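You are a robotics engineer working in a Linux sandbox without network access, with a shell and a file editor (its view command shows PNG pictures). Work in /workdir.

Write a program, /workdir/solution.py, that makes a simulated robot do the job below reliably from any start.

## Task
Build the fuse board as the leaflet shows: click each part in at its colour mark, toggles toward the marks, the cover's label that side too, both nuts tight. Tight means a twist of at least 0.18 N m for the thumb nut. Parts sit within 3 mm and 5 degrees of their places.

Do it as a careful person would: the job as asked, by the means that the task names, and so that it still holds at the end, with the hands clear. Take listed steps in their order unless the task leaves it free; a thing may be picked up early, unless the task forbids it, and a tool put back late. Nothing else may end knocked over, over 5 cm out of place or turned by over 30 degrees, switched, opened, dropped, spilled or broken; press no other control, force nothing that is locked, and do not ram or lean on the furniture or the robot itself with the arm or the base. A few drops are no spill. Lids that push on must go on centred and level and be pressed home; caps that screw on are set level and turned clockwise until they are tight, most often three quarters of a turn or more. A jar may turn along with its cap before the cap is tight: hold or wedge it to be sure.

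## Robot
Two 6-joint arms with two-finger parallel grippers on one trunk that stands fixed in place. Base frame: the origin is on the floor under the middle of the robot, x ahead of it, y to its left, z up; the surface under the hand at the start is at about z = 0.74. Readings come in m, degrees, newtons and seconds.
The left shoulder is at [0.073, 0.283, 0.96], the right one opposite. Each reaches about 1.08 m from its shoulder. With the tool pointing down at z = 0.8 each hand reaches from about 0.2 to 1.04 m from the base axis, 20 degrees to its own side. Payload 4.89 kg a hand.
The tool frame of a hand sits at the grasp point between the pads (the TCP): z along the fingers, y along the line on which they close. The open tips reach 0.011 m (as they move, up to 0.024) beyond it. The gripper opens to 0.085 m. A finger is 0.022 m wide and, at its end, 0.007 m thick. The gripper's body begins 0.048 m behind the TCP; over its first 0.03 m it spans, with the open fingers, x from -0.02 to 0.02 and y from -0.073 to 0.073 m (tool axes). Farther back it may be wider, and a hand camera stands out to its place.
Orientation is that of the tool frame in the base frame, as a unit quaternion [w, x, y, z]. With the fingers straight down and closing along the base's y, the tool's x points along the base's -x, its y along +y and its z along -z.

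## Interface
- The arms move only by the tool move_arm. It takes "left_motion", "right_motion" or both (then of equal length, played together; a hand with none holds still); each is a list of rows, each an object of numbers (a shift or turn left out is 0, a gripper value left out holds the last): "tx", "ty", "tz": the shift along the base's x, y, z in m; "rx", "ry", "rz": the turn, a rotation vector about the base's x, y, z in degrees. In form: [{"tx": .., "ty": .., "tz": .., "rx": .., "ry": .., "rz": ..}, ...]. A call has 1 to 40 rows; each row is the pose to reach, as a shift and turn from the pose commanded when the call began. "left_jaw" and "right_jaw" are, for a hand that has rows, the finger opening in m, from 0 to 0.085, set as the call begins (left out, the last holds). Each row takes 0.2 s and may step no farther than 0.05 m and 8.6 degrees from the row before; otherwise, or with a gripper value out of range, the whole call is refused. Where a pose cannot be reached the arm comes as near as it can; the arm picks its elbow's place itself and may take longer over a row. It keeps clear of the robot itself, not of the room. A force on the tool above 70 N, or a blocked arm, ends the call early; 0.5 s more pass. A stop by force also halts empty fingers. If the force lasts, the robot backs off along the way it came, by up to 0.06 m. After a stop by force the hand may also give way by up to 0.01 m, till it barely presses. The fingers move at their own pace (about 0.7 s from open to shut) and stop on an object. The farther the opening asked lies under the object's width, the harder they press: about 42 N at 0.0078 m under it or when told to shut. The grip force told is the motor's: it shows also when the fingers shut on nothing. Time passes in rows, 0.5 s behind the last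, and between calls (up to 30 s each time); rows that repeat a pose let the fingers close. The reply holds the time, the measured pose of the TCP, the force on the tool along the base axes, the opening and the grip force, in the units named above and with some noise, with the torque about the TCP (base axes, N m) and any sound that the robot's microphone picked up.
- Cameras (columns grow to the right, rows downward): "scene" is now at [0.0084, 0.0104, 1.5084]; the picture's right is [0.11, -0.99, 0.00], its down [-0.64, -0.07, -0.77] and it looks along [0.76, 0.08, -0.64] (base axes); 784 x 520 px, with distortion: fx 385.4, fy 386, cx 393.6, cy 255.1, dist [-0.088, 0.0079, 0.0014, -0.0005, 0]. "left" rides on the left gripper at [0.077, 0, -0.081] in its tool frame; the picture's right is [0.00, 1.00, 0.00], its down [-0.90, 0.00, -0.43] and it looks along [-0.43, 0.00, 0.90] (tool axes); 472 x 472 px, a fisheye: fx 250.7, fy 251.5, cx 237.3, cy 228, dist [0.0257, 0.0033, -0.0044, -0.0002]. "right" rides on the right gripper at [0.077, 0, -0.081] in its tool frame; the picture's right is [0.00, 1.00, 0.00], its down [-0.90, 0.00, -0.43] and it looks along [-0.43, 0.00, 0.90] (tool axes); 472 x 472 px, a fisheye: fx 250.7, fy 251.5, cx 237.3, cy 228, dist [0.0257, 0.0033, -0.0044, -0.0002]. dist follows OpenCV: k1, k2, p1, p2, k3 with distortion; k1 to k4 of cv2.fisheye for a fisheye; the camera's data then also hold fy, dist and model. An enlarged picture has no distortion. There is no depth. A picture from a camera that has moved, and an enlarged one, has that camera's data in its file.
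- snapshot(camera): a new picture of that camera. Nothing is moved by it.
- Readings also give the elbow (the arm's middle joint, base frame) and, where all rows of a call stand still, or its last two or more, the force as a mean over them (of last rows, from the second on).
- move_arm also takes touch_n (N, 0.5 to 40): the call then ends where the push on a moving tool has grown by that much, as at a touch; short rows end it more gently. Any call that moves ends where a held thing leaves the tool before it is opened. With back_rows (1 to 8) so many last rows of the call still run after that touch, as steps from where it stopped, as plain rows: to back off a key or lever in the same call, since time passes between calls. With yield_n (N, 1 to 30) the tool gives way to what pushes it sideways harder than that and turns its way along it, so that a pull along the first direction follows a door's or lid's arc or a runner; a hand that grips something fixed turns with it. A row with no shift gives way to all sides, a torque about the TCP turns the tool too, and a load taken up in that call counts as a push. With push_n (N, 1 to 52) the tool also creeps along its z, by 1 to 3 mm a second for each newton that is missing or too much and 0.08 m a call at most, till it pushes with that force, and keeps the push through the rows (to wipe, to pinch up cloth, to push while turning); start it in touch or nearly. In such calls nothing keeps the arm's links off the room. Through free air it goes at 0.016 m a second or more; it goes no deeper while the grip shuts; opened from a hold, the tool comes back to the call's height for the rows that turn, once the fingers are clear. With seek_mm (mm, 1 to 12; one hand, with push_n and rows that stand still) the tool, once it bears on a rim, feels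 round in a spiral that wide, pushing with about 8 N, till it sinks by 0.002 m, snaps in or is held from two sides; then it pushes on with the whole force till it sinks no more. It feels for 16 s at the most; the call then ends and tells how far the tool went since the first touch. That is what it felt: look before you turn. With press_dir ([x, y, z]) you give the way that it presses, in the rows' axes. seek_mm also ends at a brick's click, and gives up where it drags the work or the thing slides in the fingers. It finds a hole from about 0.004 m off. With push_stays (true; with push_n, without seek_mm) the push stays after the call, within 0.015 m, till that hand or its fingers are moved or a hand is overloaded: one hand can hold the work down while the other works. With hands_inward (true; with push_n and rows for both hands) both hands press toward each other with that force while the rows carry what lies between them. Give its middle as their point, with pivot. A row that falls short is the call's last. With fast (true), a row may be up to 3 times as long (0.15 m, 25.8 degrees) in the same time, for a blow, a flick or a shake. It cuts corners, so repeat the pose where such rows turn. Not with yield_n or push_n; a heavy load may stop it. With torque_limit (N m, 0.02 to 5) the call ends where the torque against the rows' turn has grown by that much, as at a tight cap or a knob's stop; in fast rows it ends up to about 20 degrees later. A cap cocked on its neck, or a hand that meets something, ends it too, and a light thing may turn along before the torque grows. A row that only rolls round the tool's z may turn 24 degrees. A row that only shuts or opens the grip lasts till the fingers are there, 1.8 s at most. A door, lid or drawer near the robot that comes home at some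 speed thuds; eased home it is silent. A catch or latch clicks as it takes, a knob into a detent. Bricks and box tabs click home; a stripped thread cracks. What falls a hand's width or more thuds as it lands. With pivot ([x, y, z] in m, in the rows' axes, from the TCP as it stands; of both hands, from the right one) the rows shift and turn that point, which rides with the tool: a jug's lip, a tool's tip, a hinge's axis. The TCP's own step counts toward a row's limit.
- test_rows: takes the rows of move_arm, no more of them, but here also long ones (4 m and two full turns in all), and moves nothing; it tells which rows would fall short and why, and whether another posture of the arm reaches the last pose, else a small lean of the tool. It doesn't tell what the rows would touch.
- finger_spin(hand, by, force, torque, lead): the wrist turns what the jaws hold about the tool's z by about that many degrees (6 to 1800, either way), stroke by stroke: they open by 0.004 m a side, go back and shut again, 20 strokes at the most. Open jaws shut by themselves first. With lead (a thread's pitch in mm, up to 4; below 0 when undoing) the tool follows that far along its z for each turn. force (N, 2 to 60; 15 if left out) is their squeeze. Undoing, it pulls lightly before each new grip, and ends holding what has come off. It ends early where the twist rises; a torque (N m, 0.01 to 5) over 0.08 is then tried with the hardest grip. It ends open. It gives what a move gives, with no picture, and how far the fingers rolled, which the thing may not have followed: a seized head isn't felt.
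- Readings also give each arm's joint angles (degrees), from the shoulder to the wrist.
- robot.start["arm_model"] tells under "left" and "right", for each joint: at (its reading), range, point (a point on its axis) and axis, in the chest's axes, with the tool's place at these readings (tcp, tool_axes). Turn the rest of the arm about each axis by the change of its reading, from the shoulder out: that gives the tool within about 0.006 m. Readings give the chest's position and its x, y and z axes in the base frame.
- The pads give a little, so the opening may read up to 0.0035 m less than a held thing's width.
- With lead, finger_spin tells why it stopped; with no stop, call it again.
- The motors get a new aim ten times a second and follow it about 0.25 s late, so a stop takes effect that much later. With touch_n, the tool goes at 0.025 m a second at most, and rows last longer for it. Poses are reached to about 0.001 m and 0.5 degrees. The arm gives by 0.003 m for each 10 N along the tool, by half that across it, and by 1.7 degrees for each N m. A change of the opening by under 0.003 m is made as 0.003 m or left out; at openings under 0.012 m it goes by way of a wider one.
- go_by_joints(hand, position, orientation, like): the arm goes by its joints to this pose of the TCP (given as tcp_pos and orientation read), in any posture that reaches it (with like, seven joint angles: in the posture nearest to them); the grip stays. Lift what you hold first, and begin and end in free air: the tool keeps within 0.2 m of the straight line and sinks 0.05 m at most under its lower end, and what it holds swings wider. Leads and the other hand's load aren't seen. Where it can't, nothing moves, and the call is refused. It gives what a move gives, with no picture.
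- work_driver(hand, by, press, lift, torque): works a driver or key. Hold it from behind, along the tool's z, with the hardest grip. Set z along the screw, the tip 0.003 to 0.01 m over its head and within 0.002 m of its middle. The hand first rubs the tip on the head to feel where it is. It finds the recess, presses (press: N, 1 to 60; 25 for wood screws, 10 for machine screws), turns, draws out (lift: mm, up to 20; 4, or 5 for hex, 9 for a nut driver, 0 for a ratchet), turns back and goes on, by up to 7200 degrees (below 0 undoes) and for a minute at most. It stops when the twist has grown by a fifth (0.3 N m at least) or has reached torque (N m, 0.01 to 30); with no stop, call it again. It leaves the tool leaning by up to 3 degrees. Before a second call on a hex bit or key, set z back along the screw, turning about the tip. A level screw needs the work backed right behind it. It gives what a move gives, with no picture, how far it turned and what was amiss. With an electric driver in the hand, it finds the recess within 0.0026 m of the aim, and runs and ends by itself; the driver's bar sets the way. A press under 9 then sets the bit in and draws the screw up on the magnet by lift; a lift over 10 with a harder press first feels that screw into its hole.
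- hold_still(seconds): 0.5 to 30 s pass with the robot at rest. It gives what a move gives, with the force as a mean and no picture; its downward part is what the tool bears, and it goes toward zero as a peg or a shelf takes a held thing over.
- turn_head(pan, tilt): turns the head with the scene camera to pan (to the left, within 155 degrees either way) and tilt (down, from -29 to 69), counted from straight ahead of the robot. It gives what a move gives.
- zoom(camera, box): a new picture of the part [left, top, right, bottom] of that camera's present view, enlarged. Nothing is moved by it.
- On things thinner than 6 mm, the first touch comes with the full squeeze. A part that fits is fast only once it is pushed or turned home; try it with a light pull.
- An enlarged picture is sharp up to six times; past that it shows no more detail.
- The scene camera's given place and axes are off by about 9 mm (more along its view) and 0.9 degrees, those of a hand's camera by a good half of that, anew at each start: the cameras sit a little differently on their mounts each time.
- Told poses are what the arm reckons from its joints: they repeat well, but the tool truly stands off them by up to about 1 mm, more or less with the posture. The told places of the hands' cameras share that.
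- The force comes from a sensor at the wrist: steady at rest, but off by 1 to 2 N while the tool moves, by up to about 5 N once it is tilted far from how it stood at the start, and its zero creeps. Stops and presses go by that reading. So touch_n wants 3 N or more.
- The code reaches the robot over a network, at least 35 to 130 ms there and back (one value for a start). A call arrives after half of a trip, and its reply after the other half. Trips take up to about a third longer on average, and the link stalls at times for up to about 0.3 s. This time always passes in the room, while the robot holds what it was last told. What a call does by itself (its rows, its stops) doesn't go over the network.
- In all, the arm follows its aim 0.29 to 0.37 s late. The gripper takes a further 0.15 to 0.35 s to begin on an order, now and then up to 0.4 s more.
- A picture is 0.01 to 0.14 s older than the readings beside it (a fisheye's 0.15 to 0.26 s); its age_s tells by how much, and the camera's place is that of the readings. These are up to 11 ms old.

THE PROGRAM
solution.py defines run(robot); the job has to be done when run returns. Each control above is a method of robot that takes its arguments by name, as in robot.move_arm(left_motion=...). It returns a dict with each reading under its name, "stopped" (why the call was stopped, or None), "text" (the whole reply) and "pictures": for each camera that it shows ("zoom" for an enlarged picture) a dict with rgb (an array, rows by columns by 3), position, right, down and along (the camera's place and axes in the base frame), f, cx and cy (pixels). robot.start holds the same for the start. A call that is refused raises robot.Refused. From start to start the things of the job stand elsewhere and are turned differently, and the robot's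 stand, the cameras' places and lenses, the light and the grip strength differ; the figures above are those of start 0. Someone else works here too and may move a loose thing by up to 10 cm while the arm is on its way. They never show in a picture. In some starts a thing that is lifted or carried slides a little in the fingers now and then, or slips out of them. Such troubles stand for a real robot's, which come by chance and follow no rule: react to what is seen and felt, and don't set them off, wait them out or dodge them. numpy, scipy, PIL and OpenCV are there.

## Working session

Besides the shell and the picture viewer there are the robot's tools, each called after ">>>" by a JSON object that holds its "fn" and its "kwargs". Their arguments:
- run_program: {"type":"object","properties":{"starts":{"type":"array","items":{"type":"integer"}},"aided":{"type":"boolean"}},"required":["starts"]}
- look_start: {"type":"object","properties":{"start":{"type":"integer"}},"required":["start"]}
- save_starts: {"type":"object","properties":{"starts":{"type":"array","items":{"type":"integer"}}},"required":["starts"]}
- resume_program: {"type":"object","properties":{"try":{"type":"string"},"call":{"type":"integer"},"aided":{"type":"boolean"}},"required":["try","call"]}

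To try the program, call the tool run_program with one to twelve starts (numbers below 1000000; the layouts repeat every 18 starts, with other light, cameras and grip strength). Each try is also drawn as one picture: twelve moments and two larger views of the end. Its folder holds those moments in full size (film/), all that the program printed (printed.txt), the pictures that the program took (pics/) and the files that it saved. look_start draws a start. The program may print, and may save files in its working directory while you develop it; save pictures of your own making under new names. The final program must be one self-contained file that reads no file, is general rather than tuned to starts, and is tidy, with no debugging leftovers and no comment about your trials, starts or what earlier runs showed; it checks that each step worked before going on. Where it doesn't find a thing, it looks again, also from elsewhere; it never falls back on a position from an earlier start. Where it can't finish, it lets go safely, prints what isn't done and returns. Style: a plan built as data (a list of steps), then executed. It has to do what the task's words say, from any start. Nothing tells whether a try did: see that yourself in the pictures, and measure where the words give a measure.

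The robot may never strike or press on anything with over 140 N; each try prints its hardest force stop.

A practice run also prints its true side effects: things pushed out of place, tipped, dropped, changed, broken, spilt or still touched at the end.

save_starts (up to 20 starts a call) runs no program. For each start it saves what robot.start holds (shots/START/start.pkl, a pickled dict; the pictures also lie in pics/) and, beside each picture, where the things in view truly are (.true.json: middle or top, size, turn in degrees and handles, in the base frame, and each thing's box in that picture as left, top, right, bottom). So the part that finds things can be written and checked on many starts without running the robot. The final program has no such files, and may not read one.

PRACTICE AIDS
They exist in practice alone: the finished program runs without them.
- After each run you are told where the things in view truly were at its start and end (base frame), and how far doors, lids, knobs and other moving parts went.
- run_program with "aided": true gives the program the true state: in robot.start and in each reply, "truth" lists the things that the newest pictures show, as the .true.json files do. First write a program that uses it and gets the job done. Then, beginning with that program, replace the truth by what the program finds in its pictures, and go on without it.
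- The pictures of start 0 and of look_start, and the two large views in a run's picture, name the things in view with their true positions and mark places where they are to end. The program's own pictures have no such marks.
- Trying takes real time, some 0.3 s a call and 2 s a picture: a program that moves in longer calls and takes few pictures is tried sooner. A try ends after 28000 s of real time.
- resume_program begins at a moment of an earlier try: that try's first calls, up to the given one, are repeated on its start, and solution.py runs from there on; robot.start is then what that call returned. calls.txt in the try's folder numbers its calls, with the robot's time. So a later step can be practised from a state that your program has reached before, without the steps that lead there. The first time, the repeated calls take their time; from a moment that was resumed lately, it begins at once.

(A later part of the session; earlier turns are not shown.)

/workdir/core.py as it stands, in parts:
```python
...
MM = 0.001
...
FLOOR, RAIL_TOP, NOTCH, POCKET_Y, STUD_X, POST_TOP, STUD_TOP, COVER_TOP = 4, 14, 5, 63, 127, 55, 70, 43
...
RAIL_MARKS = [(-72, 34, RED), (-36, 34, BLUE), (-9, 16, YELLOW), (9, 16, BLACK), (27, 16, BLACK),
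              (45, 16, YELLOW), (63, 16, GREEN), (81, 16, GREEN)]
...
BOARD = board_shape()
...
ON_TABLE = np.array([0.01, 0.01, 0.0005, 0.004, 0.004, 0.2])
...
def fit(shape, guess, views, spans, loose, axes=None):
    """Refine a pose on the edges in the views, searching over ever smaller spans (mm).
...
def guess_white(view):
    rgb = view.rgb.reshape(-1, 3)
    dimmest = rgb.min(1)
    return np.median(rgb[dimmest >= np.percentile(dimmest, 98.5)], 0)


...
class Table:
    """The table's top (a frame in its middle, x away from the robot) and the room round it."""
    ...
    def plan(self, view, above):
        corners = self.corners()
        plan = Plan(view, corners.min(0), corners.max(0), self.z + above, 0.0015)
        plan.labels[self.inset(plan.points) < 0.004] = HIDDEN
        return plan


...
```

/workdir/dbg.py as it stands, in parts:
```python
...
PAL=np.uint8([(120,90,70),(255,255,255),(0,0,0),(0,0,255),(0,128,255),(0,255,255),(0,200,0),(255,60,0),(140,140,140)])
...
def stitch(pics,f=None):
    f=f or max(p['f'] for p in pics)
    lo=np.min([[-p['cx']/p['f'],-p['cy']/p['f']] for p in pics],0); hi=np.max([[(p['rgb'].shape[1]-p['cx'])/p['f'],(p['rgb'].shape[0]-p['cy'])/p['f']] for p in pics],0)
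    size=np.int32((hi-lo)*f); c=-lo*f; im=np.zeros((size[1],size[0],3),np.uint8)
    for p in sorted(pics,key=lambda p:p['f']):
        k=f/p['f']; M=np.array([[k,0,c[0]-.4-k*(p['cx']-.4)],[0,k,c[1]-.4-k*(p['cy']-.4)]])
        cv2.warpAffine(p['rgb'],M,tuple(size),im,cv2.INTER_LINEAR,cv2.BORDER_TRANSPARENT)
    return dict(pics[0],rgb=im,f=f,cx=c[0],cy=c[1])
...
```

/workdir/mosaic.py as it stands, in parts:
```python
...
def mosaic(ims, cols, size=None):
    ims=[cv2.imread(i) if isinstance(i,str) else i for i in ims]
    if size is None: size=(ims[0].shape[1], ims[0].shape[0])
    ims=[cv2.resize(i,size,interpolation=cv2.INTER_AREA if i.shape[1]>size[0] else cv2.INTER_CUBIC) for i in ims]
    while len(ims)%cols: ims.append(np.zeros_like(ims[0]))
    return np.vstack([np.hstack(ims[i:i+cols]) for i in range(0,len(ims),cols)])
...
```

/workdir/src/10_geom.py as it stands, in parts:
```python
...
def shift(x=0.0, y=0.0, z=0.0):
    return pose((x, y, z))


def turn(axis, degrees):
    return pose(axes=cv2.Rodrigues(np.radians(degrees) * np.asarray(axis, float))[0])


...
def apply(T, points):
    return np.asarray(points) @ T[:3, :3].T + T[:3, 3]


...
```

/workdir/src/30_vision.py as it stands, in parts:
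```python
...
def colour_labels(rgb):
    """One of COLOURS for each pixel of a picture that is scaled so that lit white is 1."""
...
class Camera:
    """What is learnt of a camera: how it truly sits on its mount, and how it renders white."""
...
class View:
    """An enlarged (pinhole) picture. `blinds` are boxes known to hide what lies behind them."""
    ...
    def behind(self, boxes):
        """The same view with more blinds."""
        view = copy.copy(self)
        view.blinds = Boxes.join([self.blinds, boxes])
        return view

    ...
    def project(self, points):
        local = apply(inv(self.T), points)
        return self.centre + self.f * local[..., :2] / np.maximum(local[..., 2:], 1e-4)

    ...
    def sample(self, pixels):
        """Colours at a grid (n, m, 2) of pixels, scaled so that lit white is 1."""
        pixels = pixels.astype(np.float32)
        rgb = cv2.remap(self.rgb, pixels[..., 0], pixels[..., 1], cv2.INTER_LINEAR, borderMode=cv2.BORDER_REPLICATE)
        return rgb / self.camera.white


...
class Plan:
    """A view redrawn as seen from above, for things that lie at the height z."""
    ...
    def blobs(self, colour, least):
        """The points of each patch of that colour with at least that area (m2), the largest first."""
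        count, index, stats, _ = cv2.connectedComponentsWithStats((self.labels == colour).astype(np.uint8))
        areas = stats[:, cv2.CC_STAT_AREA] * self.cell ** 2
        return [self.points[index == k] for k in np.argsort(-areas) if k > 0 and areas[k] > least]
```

```bash
cd /workdir && cat src/50_survey.py xlib.py dbg.py t1.py solution.py
```

```text
# ---------------------------------------------------------------- what stands on the table

def guess_white(view):
    rgb = view.rgb.reshape(-1, 3)
    dimmest = rgb.min(1)
    return np.median(rgb[dimmest >= np.percentile(dimmest, 98.5)], 0)


def board_white(view, board):
    """The colour of the board's floor round its marks."""
    xs = np.arange(-90, 91, 3) * MM
    floor = np.stack(np.broadcast_arrays(xs[None], np.array([[-38], [-34], [-61]]) * MM, FLOOR * MM), 2)
    rgb = (view.sample(view.project(apply(board, floor))) * view.camera.white).reshape(-1, 3)
    return np.median(rgb[rgb.sum(1) >= np.percentile(rgb.sum(1), 60)], 0)


class Table:
    """The table's top (a frame in its middle, x away from the robot) and the room round it."""

    def __init__(self, view, z):
        plan = Plan(view, (0.1, -1.3), (1.7, 1.3), z, 0.004)
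        patches = plan.blobs(TABLE, 0.2)
        if not patches:
            raise Setback("no table in sight")
        points = patches[0]
        corners = cv2.boxPoints(cv2.minAreaRect(np.float32(points[:, :2])))
        self.T = shift(*corners.mean(0), z) @ turn(Z, (heading(corners[1] - corners[0]) + 45) % 90 - 45)
        local = apply(inv(self.T), points)
        self.z, self.half = z, abs(local[:, :2]).max(0)
        x, y = self.half / MM
        walls = Boxes.from_mm([(x, x + 300, -y - 300, y + 300, -700, 1500), (-x, x, -y - 400, -y - 120, -700, 1500),
                               (-x, x, y + 120, y + 400, -700, 1500)])
        self.leaflet = self._leaflet(local, plan.cell).at(self.T)
        self.room = Boxes.join([walls.at(self.T), self.leaflet])

    def _leaflet(self, top, cell):
        """The leaflet stands where the visible top ends early along a straight line."""
        column = np.round(top[:, 1] / cell).astype(int)
        ends = np.array([top[column == c][top[column == c, 0].argmax()] for c in np.unique(column)])
        ends = ends[ends[:, 0] < self.half[0] - 0.04]
        best = ends[:0]
        for a, b in zip(ends, ends[30:]):
            on_line = ends[abs(np.cross(unit(b - a), ends - a)[:, 2]) < 1.5 * cell]
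            if abs(b[0] - a[0]) < 0.5 * abs(b[1] - a[1]) and len(on_line) > len(best):
                best = on_line
        if len(best) * cell < 0.15:
            raise Setback("no leaflet in sight")
        slope, _ = np.polyfit(best[:, 1], best[:, 0], 1)
        foot = shift(*best.mean(0)) @ turn(Z, -np.degrees(np.arctan(slope)))
        seen = apply(inv(foot), best)[:, 1] / MM
        unseen = max(0, LEAFLET_WIDTH - np.ptp(seen)) + 5
        sheet = Boxes.from_mm([(-3, 150, seen.min() - unseen, seen.max() + unseen, 0, LEAFLET_HEIGHT)])
        return sheet.at(foot @ turn(Y, LEAFLET_LEAN))

    def inset(self, points):
        """How far inside the table's edges points lie."""
        return (self.half - abs(apply(inv(self.T), points)[..., :2])).min(-1)

    def corners(self):
        return apply(self.T, [(a * self.half[0], b * self.half[1], 0) for a in (-1, 1) for b in (-1, 1)])

    def plan(self, view, above):
        corners = self.corners()
        plan = Plan(view, corners.min(0), corners.max(0), self.z + above, 0.0015)
        plan.labels[self.inset(plan.points) < 0.004] = HIDDEN
        return plan


LEAFLET_WIDTH, LEAFLET_HEIGHT, LEAFLET_LEAN = 425, 330, 10


def find_board(view, table):
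    """The board's pose, from its red mark and the rest of its colours."""
    best = None
    for blob in table.plan(view.behind(table.leaflet), FLOOR * MM).blobs(RED, 150e-6):
        red = np.r_[blob.mean(0)[:2], table.z]
        marks = np.array([(x + d * w / 3, -51, FLOOR) for x, w, _ in RAIL_MARKS for d in (-1, 0, 1)]) * MM
        poses = [shift(*red) @ turn(Z, a) @ shift(-marks[1, 0], -marks[1, 1]) for a in range(0, 360, 2)]
        seen = colour_labels(view.sample(view.project(np.array([apply(T, marks) for T in poses]))))
        hits = (seen == np.repeat([colour for _, _, colour in RAIL_MARKS], 3)).sum(1)
        if hits.max() >= 15:
            T = poses[int(np.median(np.nonzero(hits == hits.max())[0]))]
            found = fit(BOARD, T, [view], (6, 4, 3, 2, 1.5), ON_TABLE * (1, 1, 20, 3, 3, 1))
            if best is None or found.support > best.support:
                best = found
    if best is None or best.support < 0.4:
        raise Setback("no board in sight")
    return best.T


def find_parts(view, table, wanted):
    """Look on the table for parts of the wanted kinds (a list, with repeats): pairs of kind and pose.

    What is known already belongs among the view's blinds.
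    """
    wanted, found = list(wanted), []
    for colour, least in ((YELLOW, 150e-6), (RED, 150e-6), (BLUE, 150e-6), (GREEN, 150e-6), (ORANGE, 150e-6), (BLACK, 120e-6)):
        for _ in range(2):
            spots = []
            for blob in table.plan(view, 0.015).blobs(colour, least) if any(k.colour == colour for k in wanted) else ():
                place, size = np.r_[blob.mean(0)[:2], table.z], np.ptp(blob[:, :2], axis=0).max()
                for kind in KINDS:
                    if kind in wanted and kind.colour == colour and (kind is not COVER or size > 0.05):
                        best = spot_closely(kind.shape, kind.rests, view, place, 0.7 * kind.shape.radius + size / 4)
                        spots.append((best, kind))
            before = len(found)
            for best, kind in sorted(spots, key=lambda s: -s[0].worth):
                if kind not in wanted or best.match < 0.3:
                    continue
                T = fit(kind.shape, best.T, [view], (4, 3, 2, 1.5), ON_TABLE).T
                match, shown = colour_match(kind.shape, [T], view)[0]
                if match > 0.55 and shown > 0.5 and table.inset(apply(T, kind.shape.middle)) > -0.005:
                    wanted.remove(kind)
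                    found.append((kind, T))
                    view = view.behind(kind.shape.solid.at(T).grown(MM))
            if len(found) == before:
                break
    return found
import numpy as np, time, pickle, cv2
from scipy.spatial.transform import Rotation as Rot
DOWN=np.diag([-1.,1,-1])
def Rz(d): return Rot.from_euler('z',d,degrees=True).as_matrix()
def Ry(d): return Rot.from_euler('y',d,degrees=True).as_matrix()
def Rx(d): return Rot.from_euler('x',d,degrees=True).as_matrix()
def q2R(q): return Rot.from_quat([q[1],q[2],q[3],q[0]]).as_matrix()
def R2q(R):
    q=Rot.from_matrix(R).as_quat(); return [float(q[3]),float(q[0]),float(q[1]),float(q[2])]
class X:
    def __init__(s,robot):
        s.r=robot; s.last=robot.start; s.cmd={}
        for h in('left','right'): s.sync(h)
        s.log=[]
    def pose(s,h): return np.array(s.last[h+'_tcp_pos']),q2R(s.last[h+'_orientation'])
    def sync(s,h): s.cmd[h]=s.pose(h)
    def move(s,h,p=None,R=None,jaw=None,step=0.04,hold=0,**kw):
        p0,R0=s.cmd[h]
        p=p0 if p is None else np.array(p,float); R=R0 if R is None else R
        rv=Rot.from_matrix(R@R0.T).as_rotvec(degrees=True); d=p-p0
        n=int(max(1,np.ceil(np.linalg.norm(d)/step),np.ceil(np.linalg.norm(rv)/8)))
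        rows=[dict(zip(('tx','ty','tz','rx','ry','rz'),map(float,np.r_[d,rv]*min(1,(i+1)/n)))) for i in range(n+hold)]
        a={h+'_motion':rows}
        if jaw is not None: a[h+'_jaw']=jaw
        t=time.time()
        s.last=s.r.move_arm(**a,**kw)
        s.cmd[h]=(p,R)
        if s.last['stopped'] or kw: s.sync(h)
        pm,Rm=s.pose(h)
        print('move',h,'n',n,'real %.1f'%(time.time()-t),'t',s.last['t'],'at',pm,'err',np.round((pm-p)*1e3,1),'%.2f'%np.degrees(Rot.from_matrix(Rm@R.T).magnitude()),'F',s.last[h+'_ft_force'],'open',s.last[h+'_opening'],s.last['stopped'],list(s.last.get('pictures',{})))
        return s.last
    def zoom(s,cam,box,tag=''):
        t=time.time()
        r=s.r.zoom(camera=cam,box=box); p=dict(r['pictures']['zoom']); p['rgb']=np.array(p['rgb'])
        p['cam']=cam; p['tag']=tag;p['box']=box
        if cam!='scene': p['tool']=s.pose(cam)
        s.log.append(p); print('zoom',len(s.log)-1,tag,'real %.1f'%(time.time()-t),p['rgb'].shape,p['f'],p['cx'],p['cy'],[k for k in r if k not in('pictures',)][:5])
        return p
    def snap(s,cam,tag=''):
        t=time.time()
        r=s.r.snapshot(camera=cam); p=dict(r['pictures'][cam]); p['rgb']=np.array(p['rgb'])
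        p['cam']=cam; p['tag']=tag
        if cam!='scene': p['tool']=s.pose(cam)
        s.log.append(p); print('snap',len(s.log)-1,tag,'real %.1f'%(time.time()-t),p['rgb'].shape)
        return p
    def save(s,name='log.pkl'): pickle.dump(s.log,open(name,'wb'))

CAMP=np.array([0.077,0,-0.081]); CAMA=np.array([-0.4308,0,0.9024]); CAMD=np.array([-0.9024,0,-0.4308])
def view_pose(target,dist,yaw,tilt=0,side=0):
    R=Rz(yaw)@Ry(tilt)@Rx(side)@DOWN
    return np.array(target)-R@(CAMP+dist*CAMA),R
def fish_box(x,cam,pt,half):
    p,R=x.pose(cam); c=p+R@CAMP
    M=np.array([R@[0,1,0],R@CAMD,R@CAMA]); v=M@(np.array(pt)-c)
    k=x.r.start['pictures'][cam]
    r=np.hypot(v[0],v[1]); th=np.arctan2(r,v[2]); u=k['cx']+k['f']*th*v[0]/max(r,1e-9); w=k['cy']+k['f']*th*v[1]/max(r,1e-9)
    h=k['f']*half/np.linalg.norm(v)
    return [int(max(0,u-h)),int(max(0,w-h)),int(min(472,u+h)),int(min(472,w+h))]
from core import *
import pickle
from mosaic import mosaic
np.set_printoptions(suppress=True,linewidth=200,precision=4)
PAL=np.uint8([(120,90,70),(255,255,255),(0,0,0),(0,0,255),(0,128,255),(0,255,255),(0,200,0),(255,60,0),(140,140,140)])
def overlay(view,shape,T,span=.001,im=None):
    if im is None: im=view.rgb[...,::-1].astype(np.uint8).copy()
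    m=match_edges(shape,T,view,span)
    for p in view.project(apply(T,shape.edges.point[m.sought])): cv2.circle(im,tuple(np.round(p).astype(int)),1,(255,0,255),-1)
    for p in m.pixel: cv2.circle(im,tuple(np.round(p).astype(int)),1,(0,255,255),-1)
    return im
def stitch(pics,f=None):
    f=f or max(p['f'] for p in pics)
    lo=np.min([[-p['cx']/p['f'],-p['cy']/p['f']] for p in pics],0); hi=np.max([[(p['rgb'].shape[1]-p['cx'])/p['f'],(p['rgb'].shape[0]-p['cy'])/p['f']] for p in pics],0)
    size=np.int32((hi-lo)*f); c=-lo*f; im=np.zeros((size[1],size[0],3),np.uint8)
    for p in sorted(pics,key=lambda p:p['f']):
        k=f/p['f']; M=np.array([[k,0,c[0]-.4-k*(p['cx']-.4)],[0,k,c[1]-.4-k*(p['cy']-.4)]])
        cv2.warpAffine(p['rgb'],M,tuple(size),im,cv2.INTER_LINEAR,cv2.BORDER_TRANSPARENT)
    return dict(pics[0],rgb=im,f=f,cx=c[0],cy=c[1])
import json
def truth(s):
    T={}
    for c in('scene','left','right'):
        for t in json.load(open(f'/workdir/shots/{s}/pics/000_{c}.true.json'))['things']: T[(t['name'],tuple(t['centre']))]=t
    return list(T.values())
from dbg import *
import time
out=[]
for s in (3,5,10,17):
    L=pickle.load(open(f'runs/006_start{s}/log.pkl','rb')); t0=time.time()
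    c=Camera(); w=View(L[1],c); c.white=guess_white(w); tb=Table(w,.74)
    v=View(stitch(L[2:],1100),c); B=find_board(v,tb); c.white=board_white(v,B)
    print(s,'table',tb.T[:3,3],tb.half,'board',B[:3,3],heading(B[:,0]),c.white,'leaf',tb.leaflet.centre,tb.leaflet.half,time.time()-t0)
    F=find_parts(v.behind(Boxes.join([tb.leaflet,BOARD.solid.at(B)])),tb,KINDS+[YELLOW_BREAKER,GREEN_BREAKER,BLACK_BREAKER,NEUTRAL_BAR,END_STOP,NUT])
    tr=truth(s); im=v.rgb[...,::-1].astype(np.uint8).copy(); o=[]
    for k,T in F:
        m=apply(T,k.shape.middle); t=min([t for t in tr if k.name in t['name']],key=lambda t:np.linalg.norm(m-t['centre']))
        o.append(f"{k.name[:7]} {np.round((m-t['centre'])*1e3).astype(int)} up{np.round(T[2,:3]).astype(int)} {colour_match(k.shape,[T],v)[0][0]:.2f}"); overlay(v,k.shape,T,.002,im)
    print(len(F),time.time()-t0,'; '.join(o)); out.append(im)
import sys; sys.path.insert(0,'/workdir')
from xlib import *
def run(robot):
    x=X(robot)
    x.move('right',[0.45,-0.36,1.27],step=.049); x.move('left',[0.45,0.36,1.27],step=.049,hold=2)
    x.snap('scene','full')
    x.zoom('scene',[0,0,784,520],'wide')
    for cx in(190,392,594):
        for cy in(200,340):
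            x.zoom('scene',[cx-125,cy-83,cx+125,cy+83],'tile')
    x.save(); print(' '*3000)
```

```bash
cd /workdir && python3 -c "
from dbg import *
for s in (3,5,10,17):
    L=pickle.load(open(f'runs/006_start{s}/log.pkl','rb'))
    p=stitch(L[2:],700)
    cv2.imwrite(f'v/st{s}.png',p['rgb'][...,::-1]); print(p['rgb'].shape, L[0]['position'],L[0]['along'])
" && cat mosaic.py && cat shots/0/pics/000_scene.true.json | head -c 1500
```

```text
(607, 1281, 3) [0.0023 0.0081 1.4973] [ 0.6832  0.0627 -0.7276]
(655, 1380, 3) [ 0.0025 -0.0018  1.4972] [ 0.6845 -0.0139 -0.7289]
(521, 1102, 3) [-0.0014 -0.0085  1.4921] [ 0.6375 -0.0642 -0.7678]
(496, 1052, 3) [ 0.0031 -0.0063  1.4984] [ 0.6928 -0.049  -0.7195]
import sys, cv2, numpy as np
def mosaic(ims, cols, size=None):
    ims=[cv2.imread(i) if isinstance(i,str) else i for i in ims]
    if size is None: size=(ims[0].shape[1], ims[0].shape[0])
    ims=[cv2.resize(i,size,interpolation=cv2.INTER_AREA if i.shape[1]>size[0] else cv2.INTER_CUBIC) for i in ims]
    while len(ims)%cols: ims.append(np.zeros_like(ims[0]))
    return np.vstack([np.hstack(ims[i:i+cols]) for i in range(0,len(ims),cols)])
if __name__=='__main__':
    out,cols,w=sys.argv[1],int(sys.argv[2]),int(sys.argv[3])
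    im=cv2.imread(sys.argv[4]); h=int(w*im.shape[0]/im.shape[1])
    cv2.imwrite(out,mosaic(sys.argv[4:],cols,(w,h)))
{"time_s": 0.0, "things": [{"name": "fuse board cover", "centre": [0.817, 0.399, 0.769], "size": [0.29, 0.17, 0.059], "yaw": -103.0, "tilt": 0, "foot_top_z": [0.74, 0.799], "box": [223, 236, 341, 305]}, {"name": "main switch", "centre": [0.925, -0.013, 0.758], "size": [0.036, 0.08, 0.07], "yaw": -56.0, "tilt": 90, "foot_top_z": [0.74, 0.775], "box": [408, 243, 436, 270]}, {"name": "trip switch", "centre": [0.885, -0.409, 0.758], "size": [0.036, 0.08, 0.07], "yaw": 57.0, "tilt": 90, "foot_top_z": [0.74, 0.775], "box": [544, 260, 574, 287]}, {"name": "yellow breaker", "centre": [0.919, -0.131, 0.749], "size": [0.018, 0.08, 0.07], "yaw": -169.0, "tilt": 90, "foot_top_z": [0.74, 0.757], "box": [446, 250, 475, 269]}, {"name": "black breaker", "centre": [0.703, -0.459, 0.749], "size": [0.018, 0.08, 0.07], "yaw": -164.0, "tilt": 90, "foot_top_z": [0.74, 0.757], "box": [568, 307, 605, 333]}, {"name": "black breaker", "centre": [0.55, -0.288, 0.749], "size": [0.018, 0.08, 0.07], "yaw": -144.0, "tilt": 90, "foot_top_z": [0.74, 0.757], "box": [514, 351, 554, 387]}, {"name": "yellow breaker", "centre": [0.687, -0.257, 0.749], "size": [0.018, 0.08, 0.07], "yaw": -144.0, "tilt": 90, "foot_top_z": [0.74, 0.757], "box": [493, 305, 529, 333]}, {"name": "green breaker", "centre": [1.028, -0.231, 0.749], "size": [0.018, 0.08, 0.07], "yaw": 89.0, "tilt": 90, "foot_top_z": [0.74, 0.757], "box": [481, 231, 502, 244]}, {"name": "green breaker", "centre": [0.618, -0.084, 0.749], "size": [0.018, 0.08
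```

View /workdir/start0/pics/000_scene.png

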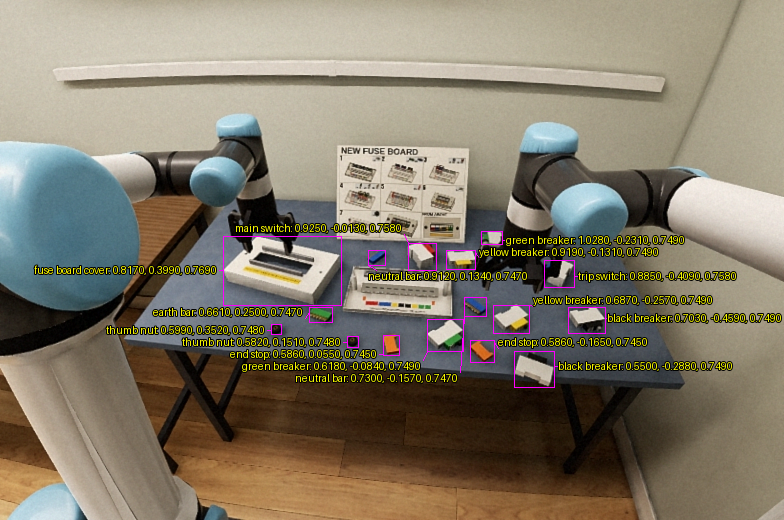

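View /workdir/v/st5.png

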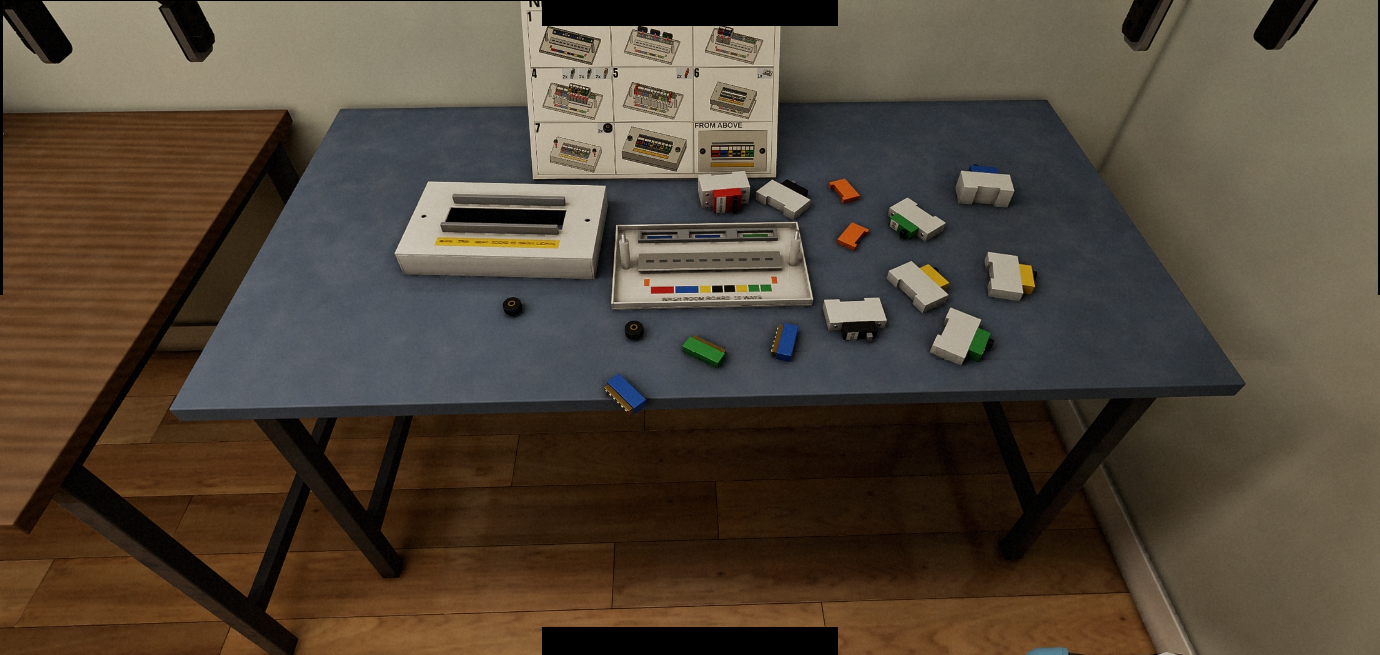

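```bash
cd /workdir && cat > t2.py <<'EOF'
from dbg import *
import time
ims=[]
for s in (3,5,10,17):
    L=pickle.load(open(f'runs/006_start{s}/log.pkl','rb')); t0=time.time()
    c=Camera(); w=View(L[1],c); c.white=guess_white(w); tb=Table(w,.74)
    v=View(stitch(L[2:],1100),c); view=v; table=tb
    print(s,c.white,tb.T[:3,3],tb.half,tb.leaflet.centre,tb.leaflet.half)
    pl=table.plan(view.behind(table.leaflet), FLOOR * MM)
    ims.append(np.vstack([PAL,[(60,60,60)]]).astype(np.uint8)[pl.labels][::-1,::-1])
    for blob in pl.blobs(RED, 50e-6):
        red = np.r_[blob.mean(0)[:2], table.z]
        marks = np.array([(x + d * w / 3, -51, FLOOR) for x, w, _ in RAIL_MARKS for d in (-1, 0, 1)]) * MM
        poses = [shift(*red) @ turn(Z, a) @ shift(-marks[1, 0], -marks[1, 1]) for a in range(0, 360, 2)]
        seen = colour_labels(view.sample(view.project(np.array([apply(T, marks) for T in poses]))))
        hits = (seen == np.repeat([colour for _, _, colour in RAIL_MARKS], 3)).sum(1)
        T = poses[int(np.median(np.nonzero(hits == hits.max())[0]))]
        found = fit(BOARD, T, [view], (6, 4, 3, 2, 1.5), ON_TABLE * (1, 1, 20, 3, 3, 1))
        print('  ',red,len(blob)*1.5**2,hits.max(),found.support,found.count,found.T[:3,3])
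cv2.imwrite('v/a.png',mosaic(ims,2,(900,450)))
EOF
python3 t2.py
```

```text
3 [247.9857 237.9533 220.5112] [0.878 0.066 0.74 ] [0.3544 0.701 ] [[ 1.1035 -0.0402  0.8897]] [[0.0765 0.2176 0.165 ]]
   [0.9715 0.0943 0.74  ] 456.75 7 0.2178477690288714 381 [0.9721 0.0073 0.741 ]
   [0.7246 0.1283 0.74  ] 427.5 24 0.978021978021978 364 [0.775  0.0564 0.742 ]
5 [194.5617 186.0356 170.0574] [ 0.8716 -0.0342  0.74  ] [0.3592 0.7058] [[ 0.7851 -0.0381  0.8897]] [[0.0765 0.288  0.165 ]]
10 [223.1395 225.0622 225.5966] [ 0.752 -0.092  0.74 ] [0.368 0.712] [[ 0.9509 -0.2038  0.8897]] [[0.0765 0.2195 0.165 ]]
   [ 0.7482 -0.3167  0.74  ] 1818.0 8 0.07435897435897436 390 [ 0.6877 -0.3737  0.7283]
   [ 0.591  -0.0248  0.74  ] 445.5 24 1.0 364 [ 0.6341 -0.096   0.7511]
17 [232.3611 224.2448 213.6865] [ 0.8254 -0.0203  0.74  ] [0.3598 0.693 ] [[1.0641 0.2189 0.8897]] [[0.0765 0.4551 0.165 ]]
   [ 0.6026 -0.2444  0.74  ] 1530.0 7 0.12162162162162163 370 [ 0.5833 -0.1558  0.7478]
   [0.6681 0.0343 0.74  ] 443.25 24 0.9972527472527473 364 [ 0.725  -0.0373  0.7325]
```

```bash
cd /workdir && cat > t2.py <<'EOF'
from dbg import *
import time
ims=[]
for s in (3,5,10,17):
    L=pickle.load(open(f'runs/006_start{s}/log.pkl','rb')); t0=time.time()
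    c=Camera(); w=View(L[1],c); c.white=guess_white(w)
    pl=Plan(w,(0.3, -0.9), (1.4, 0.9), .74, 0.002)
    ims.append(np.vstack([PAL,[(60,60,60)]]).astype(np.uint8)[pl.labels][::-1,::-1])
cv2.imwrite('v/a.png',mosaic(ims,2,(800,490)))
EOF
python3 t2.py
```

```text
(no output)
```

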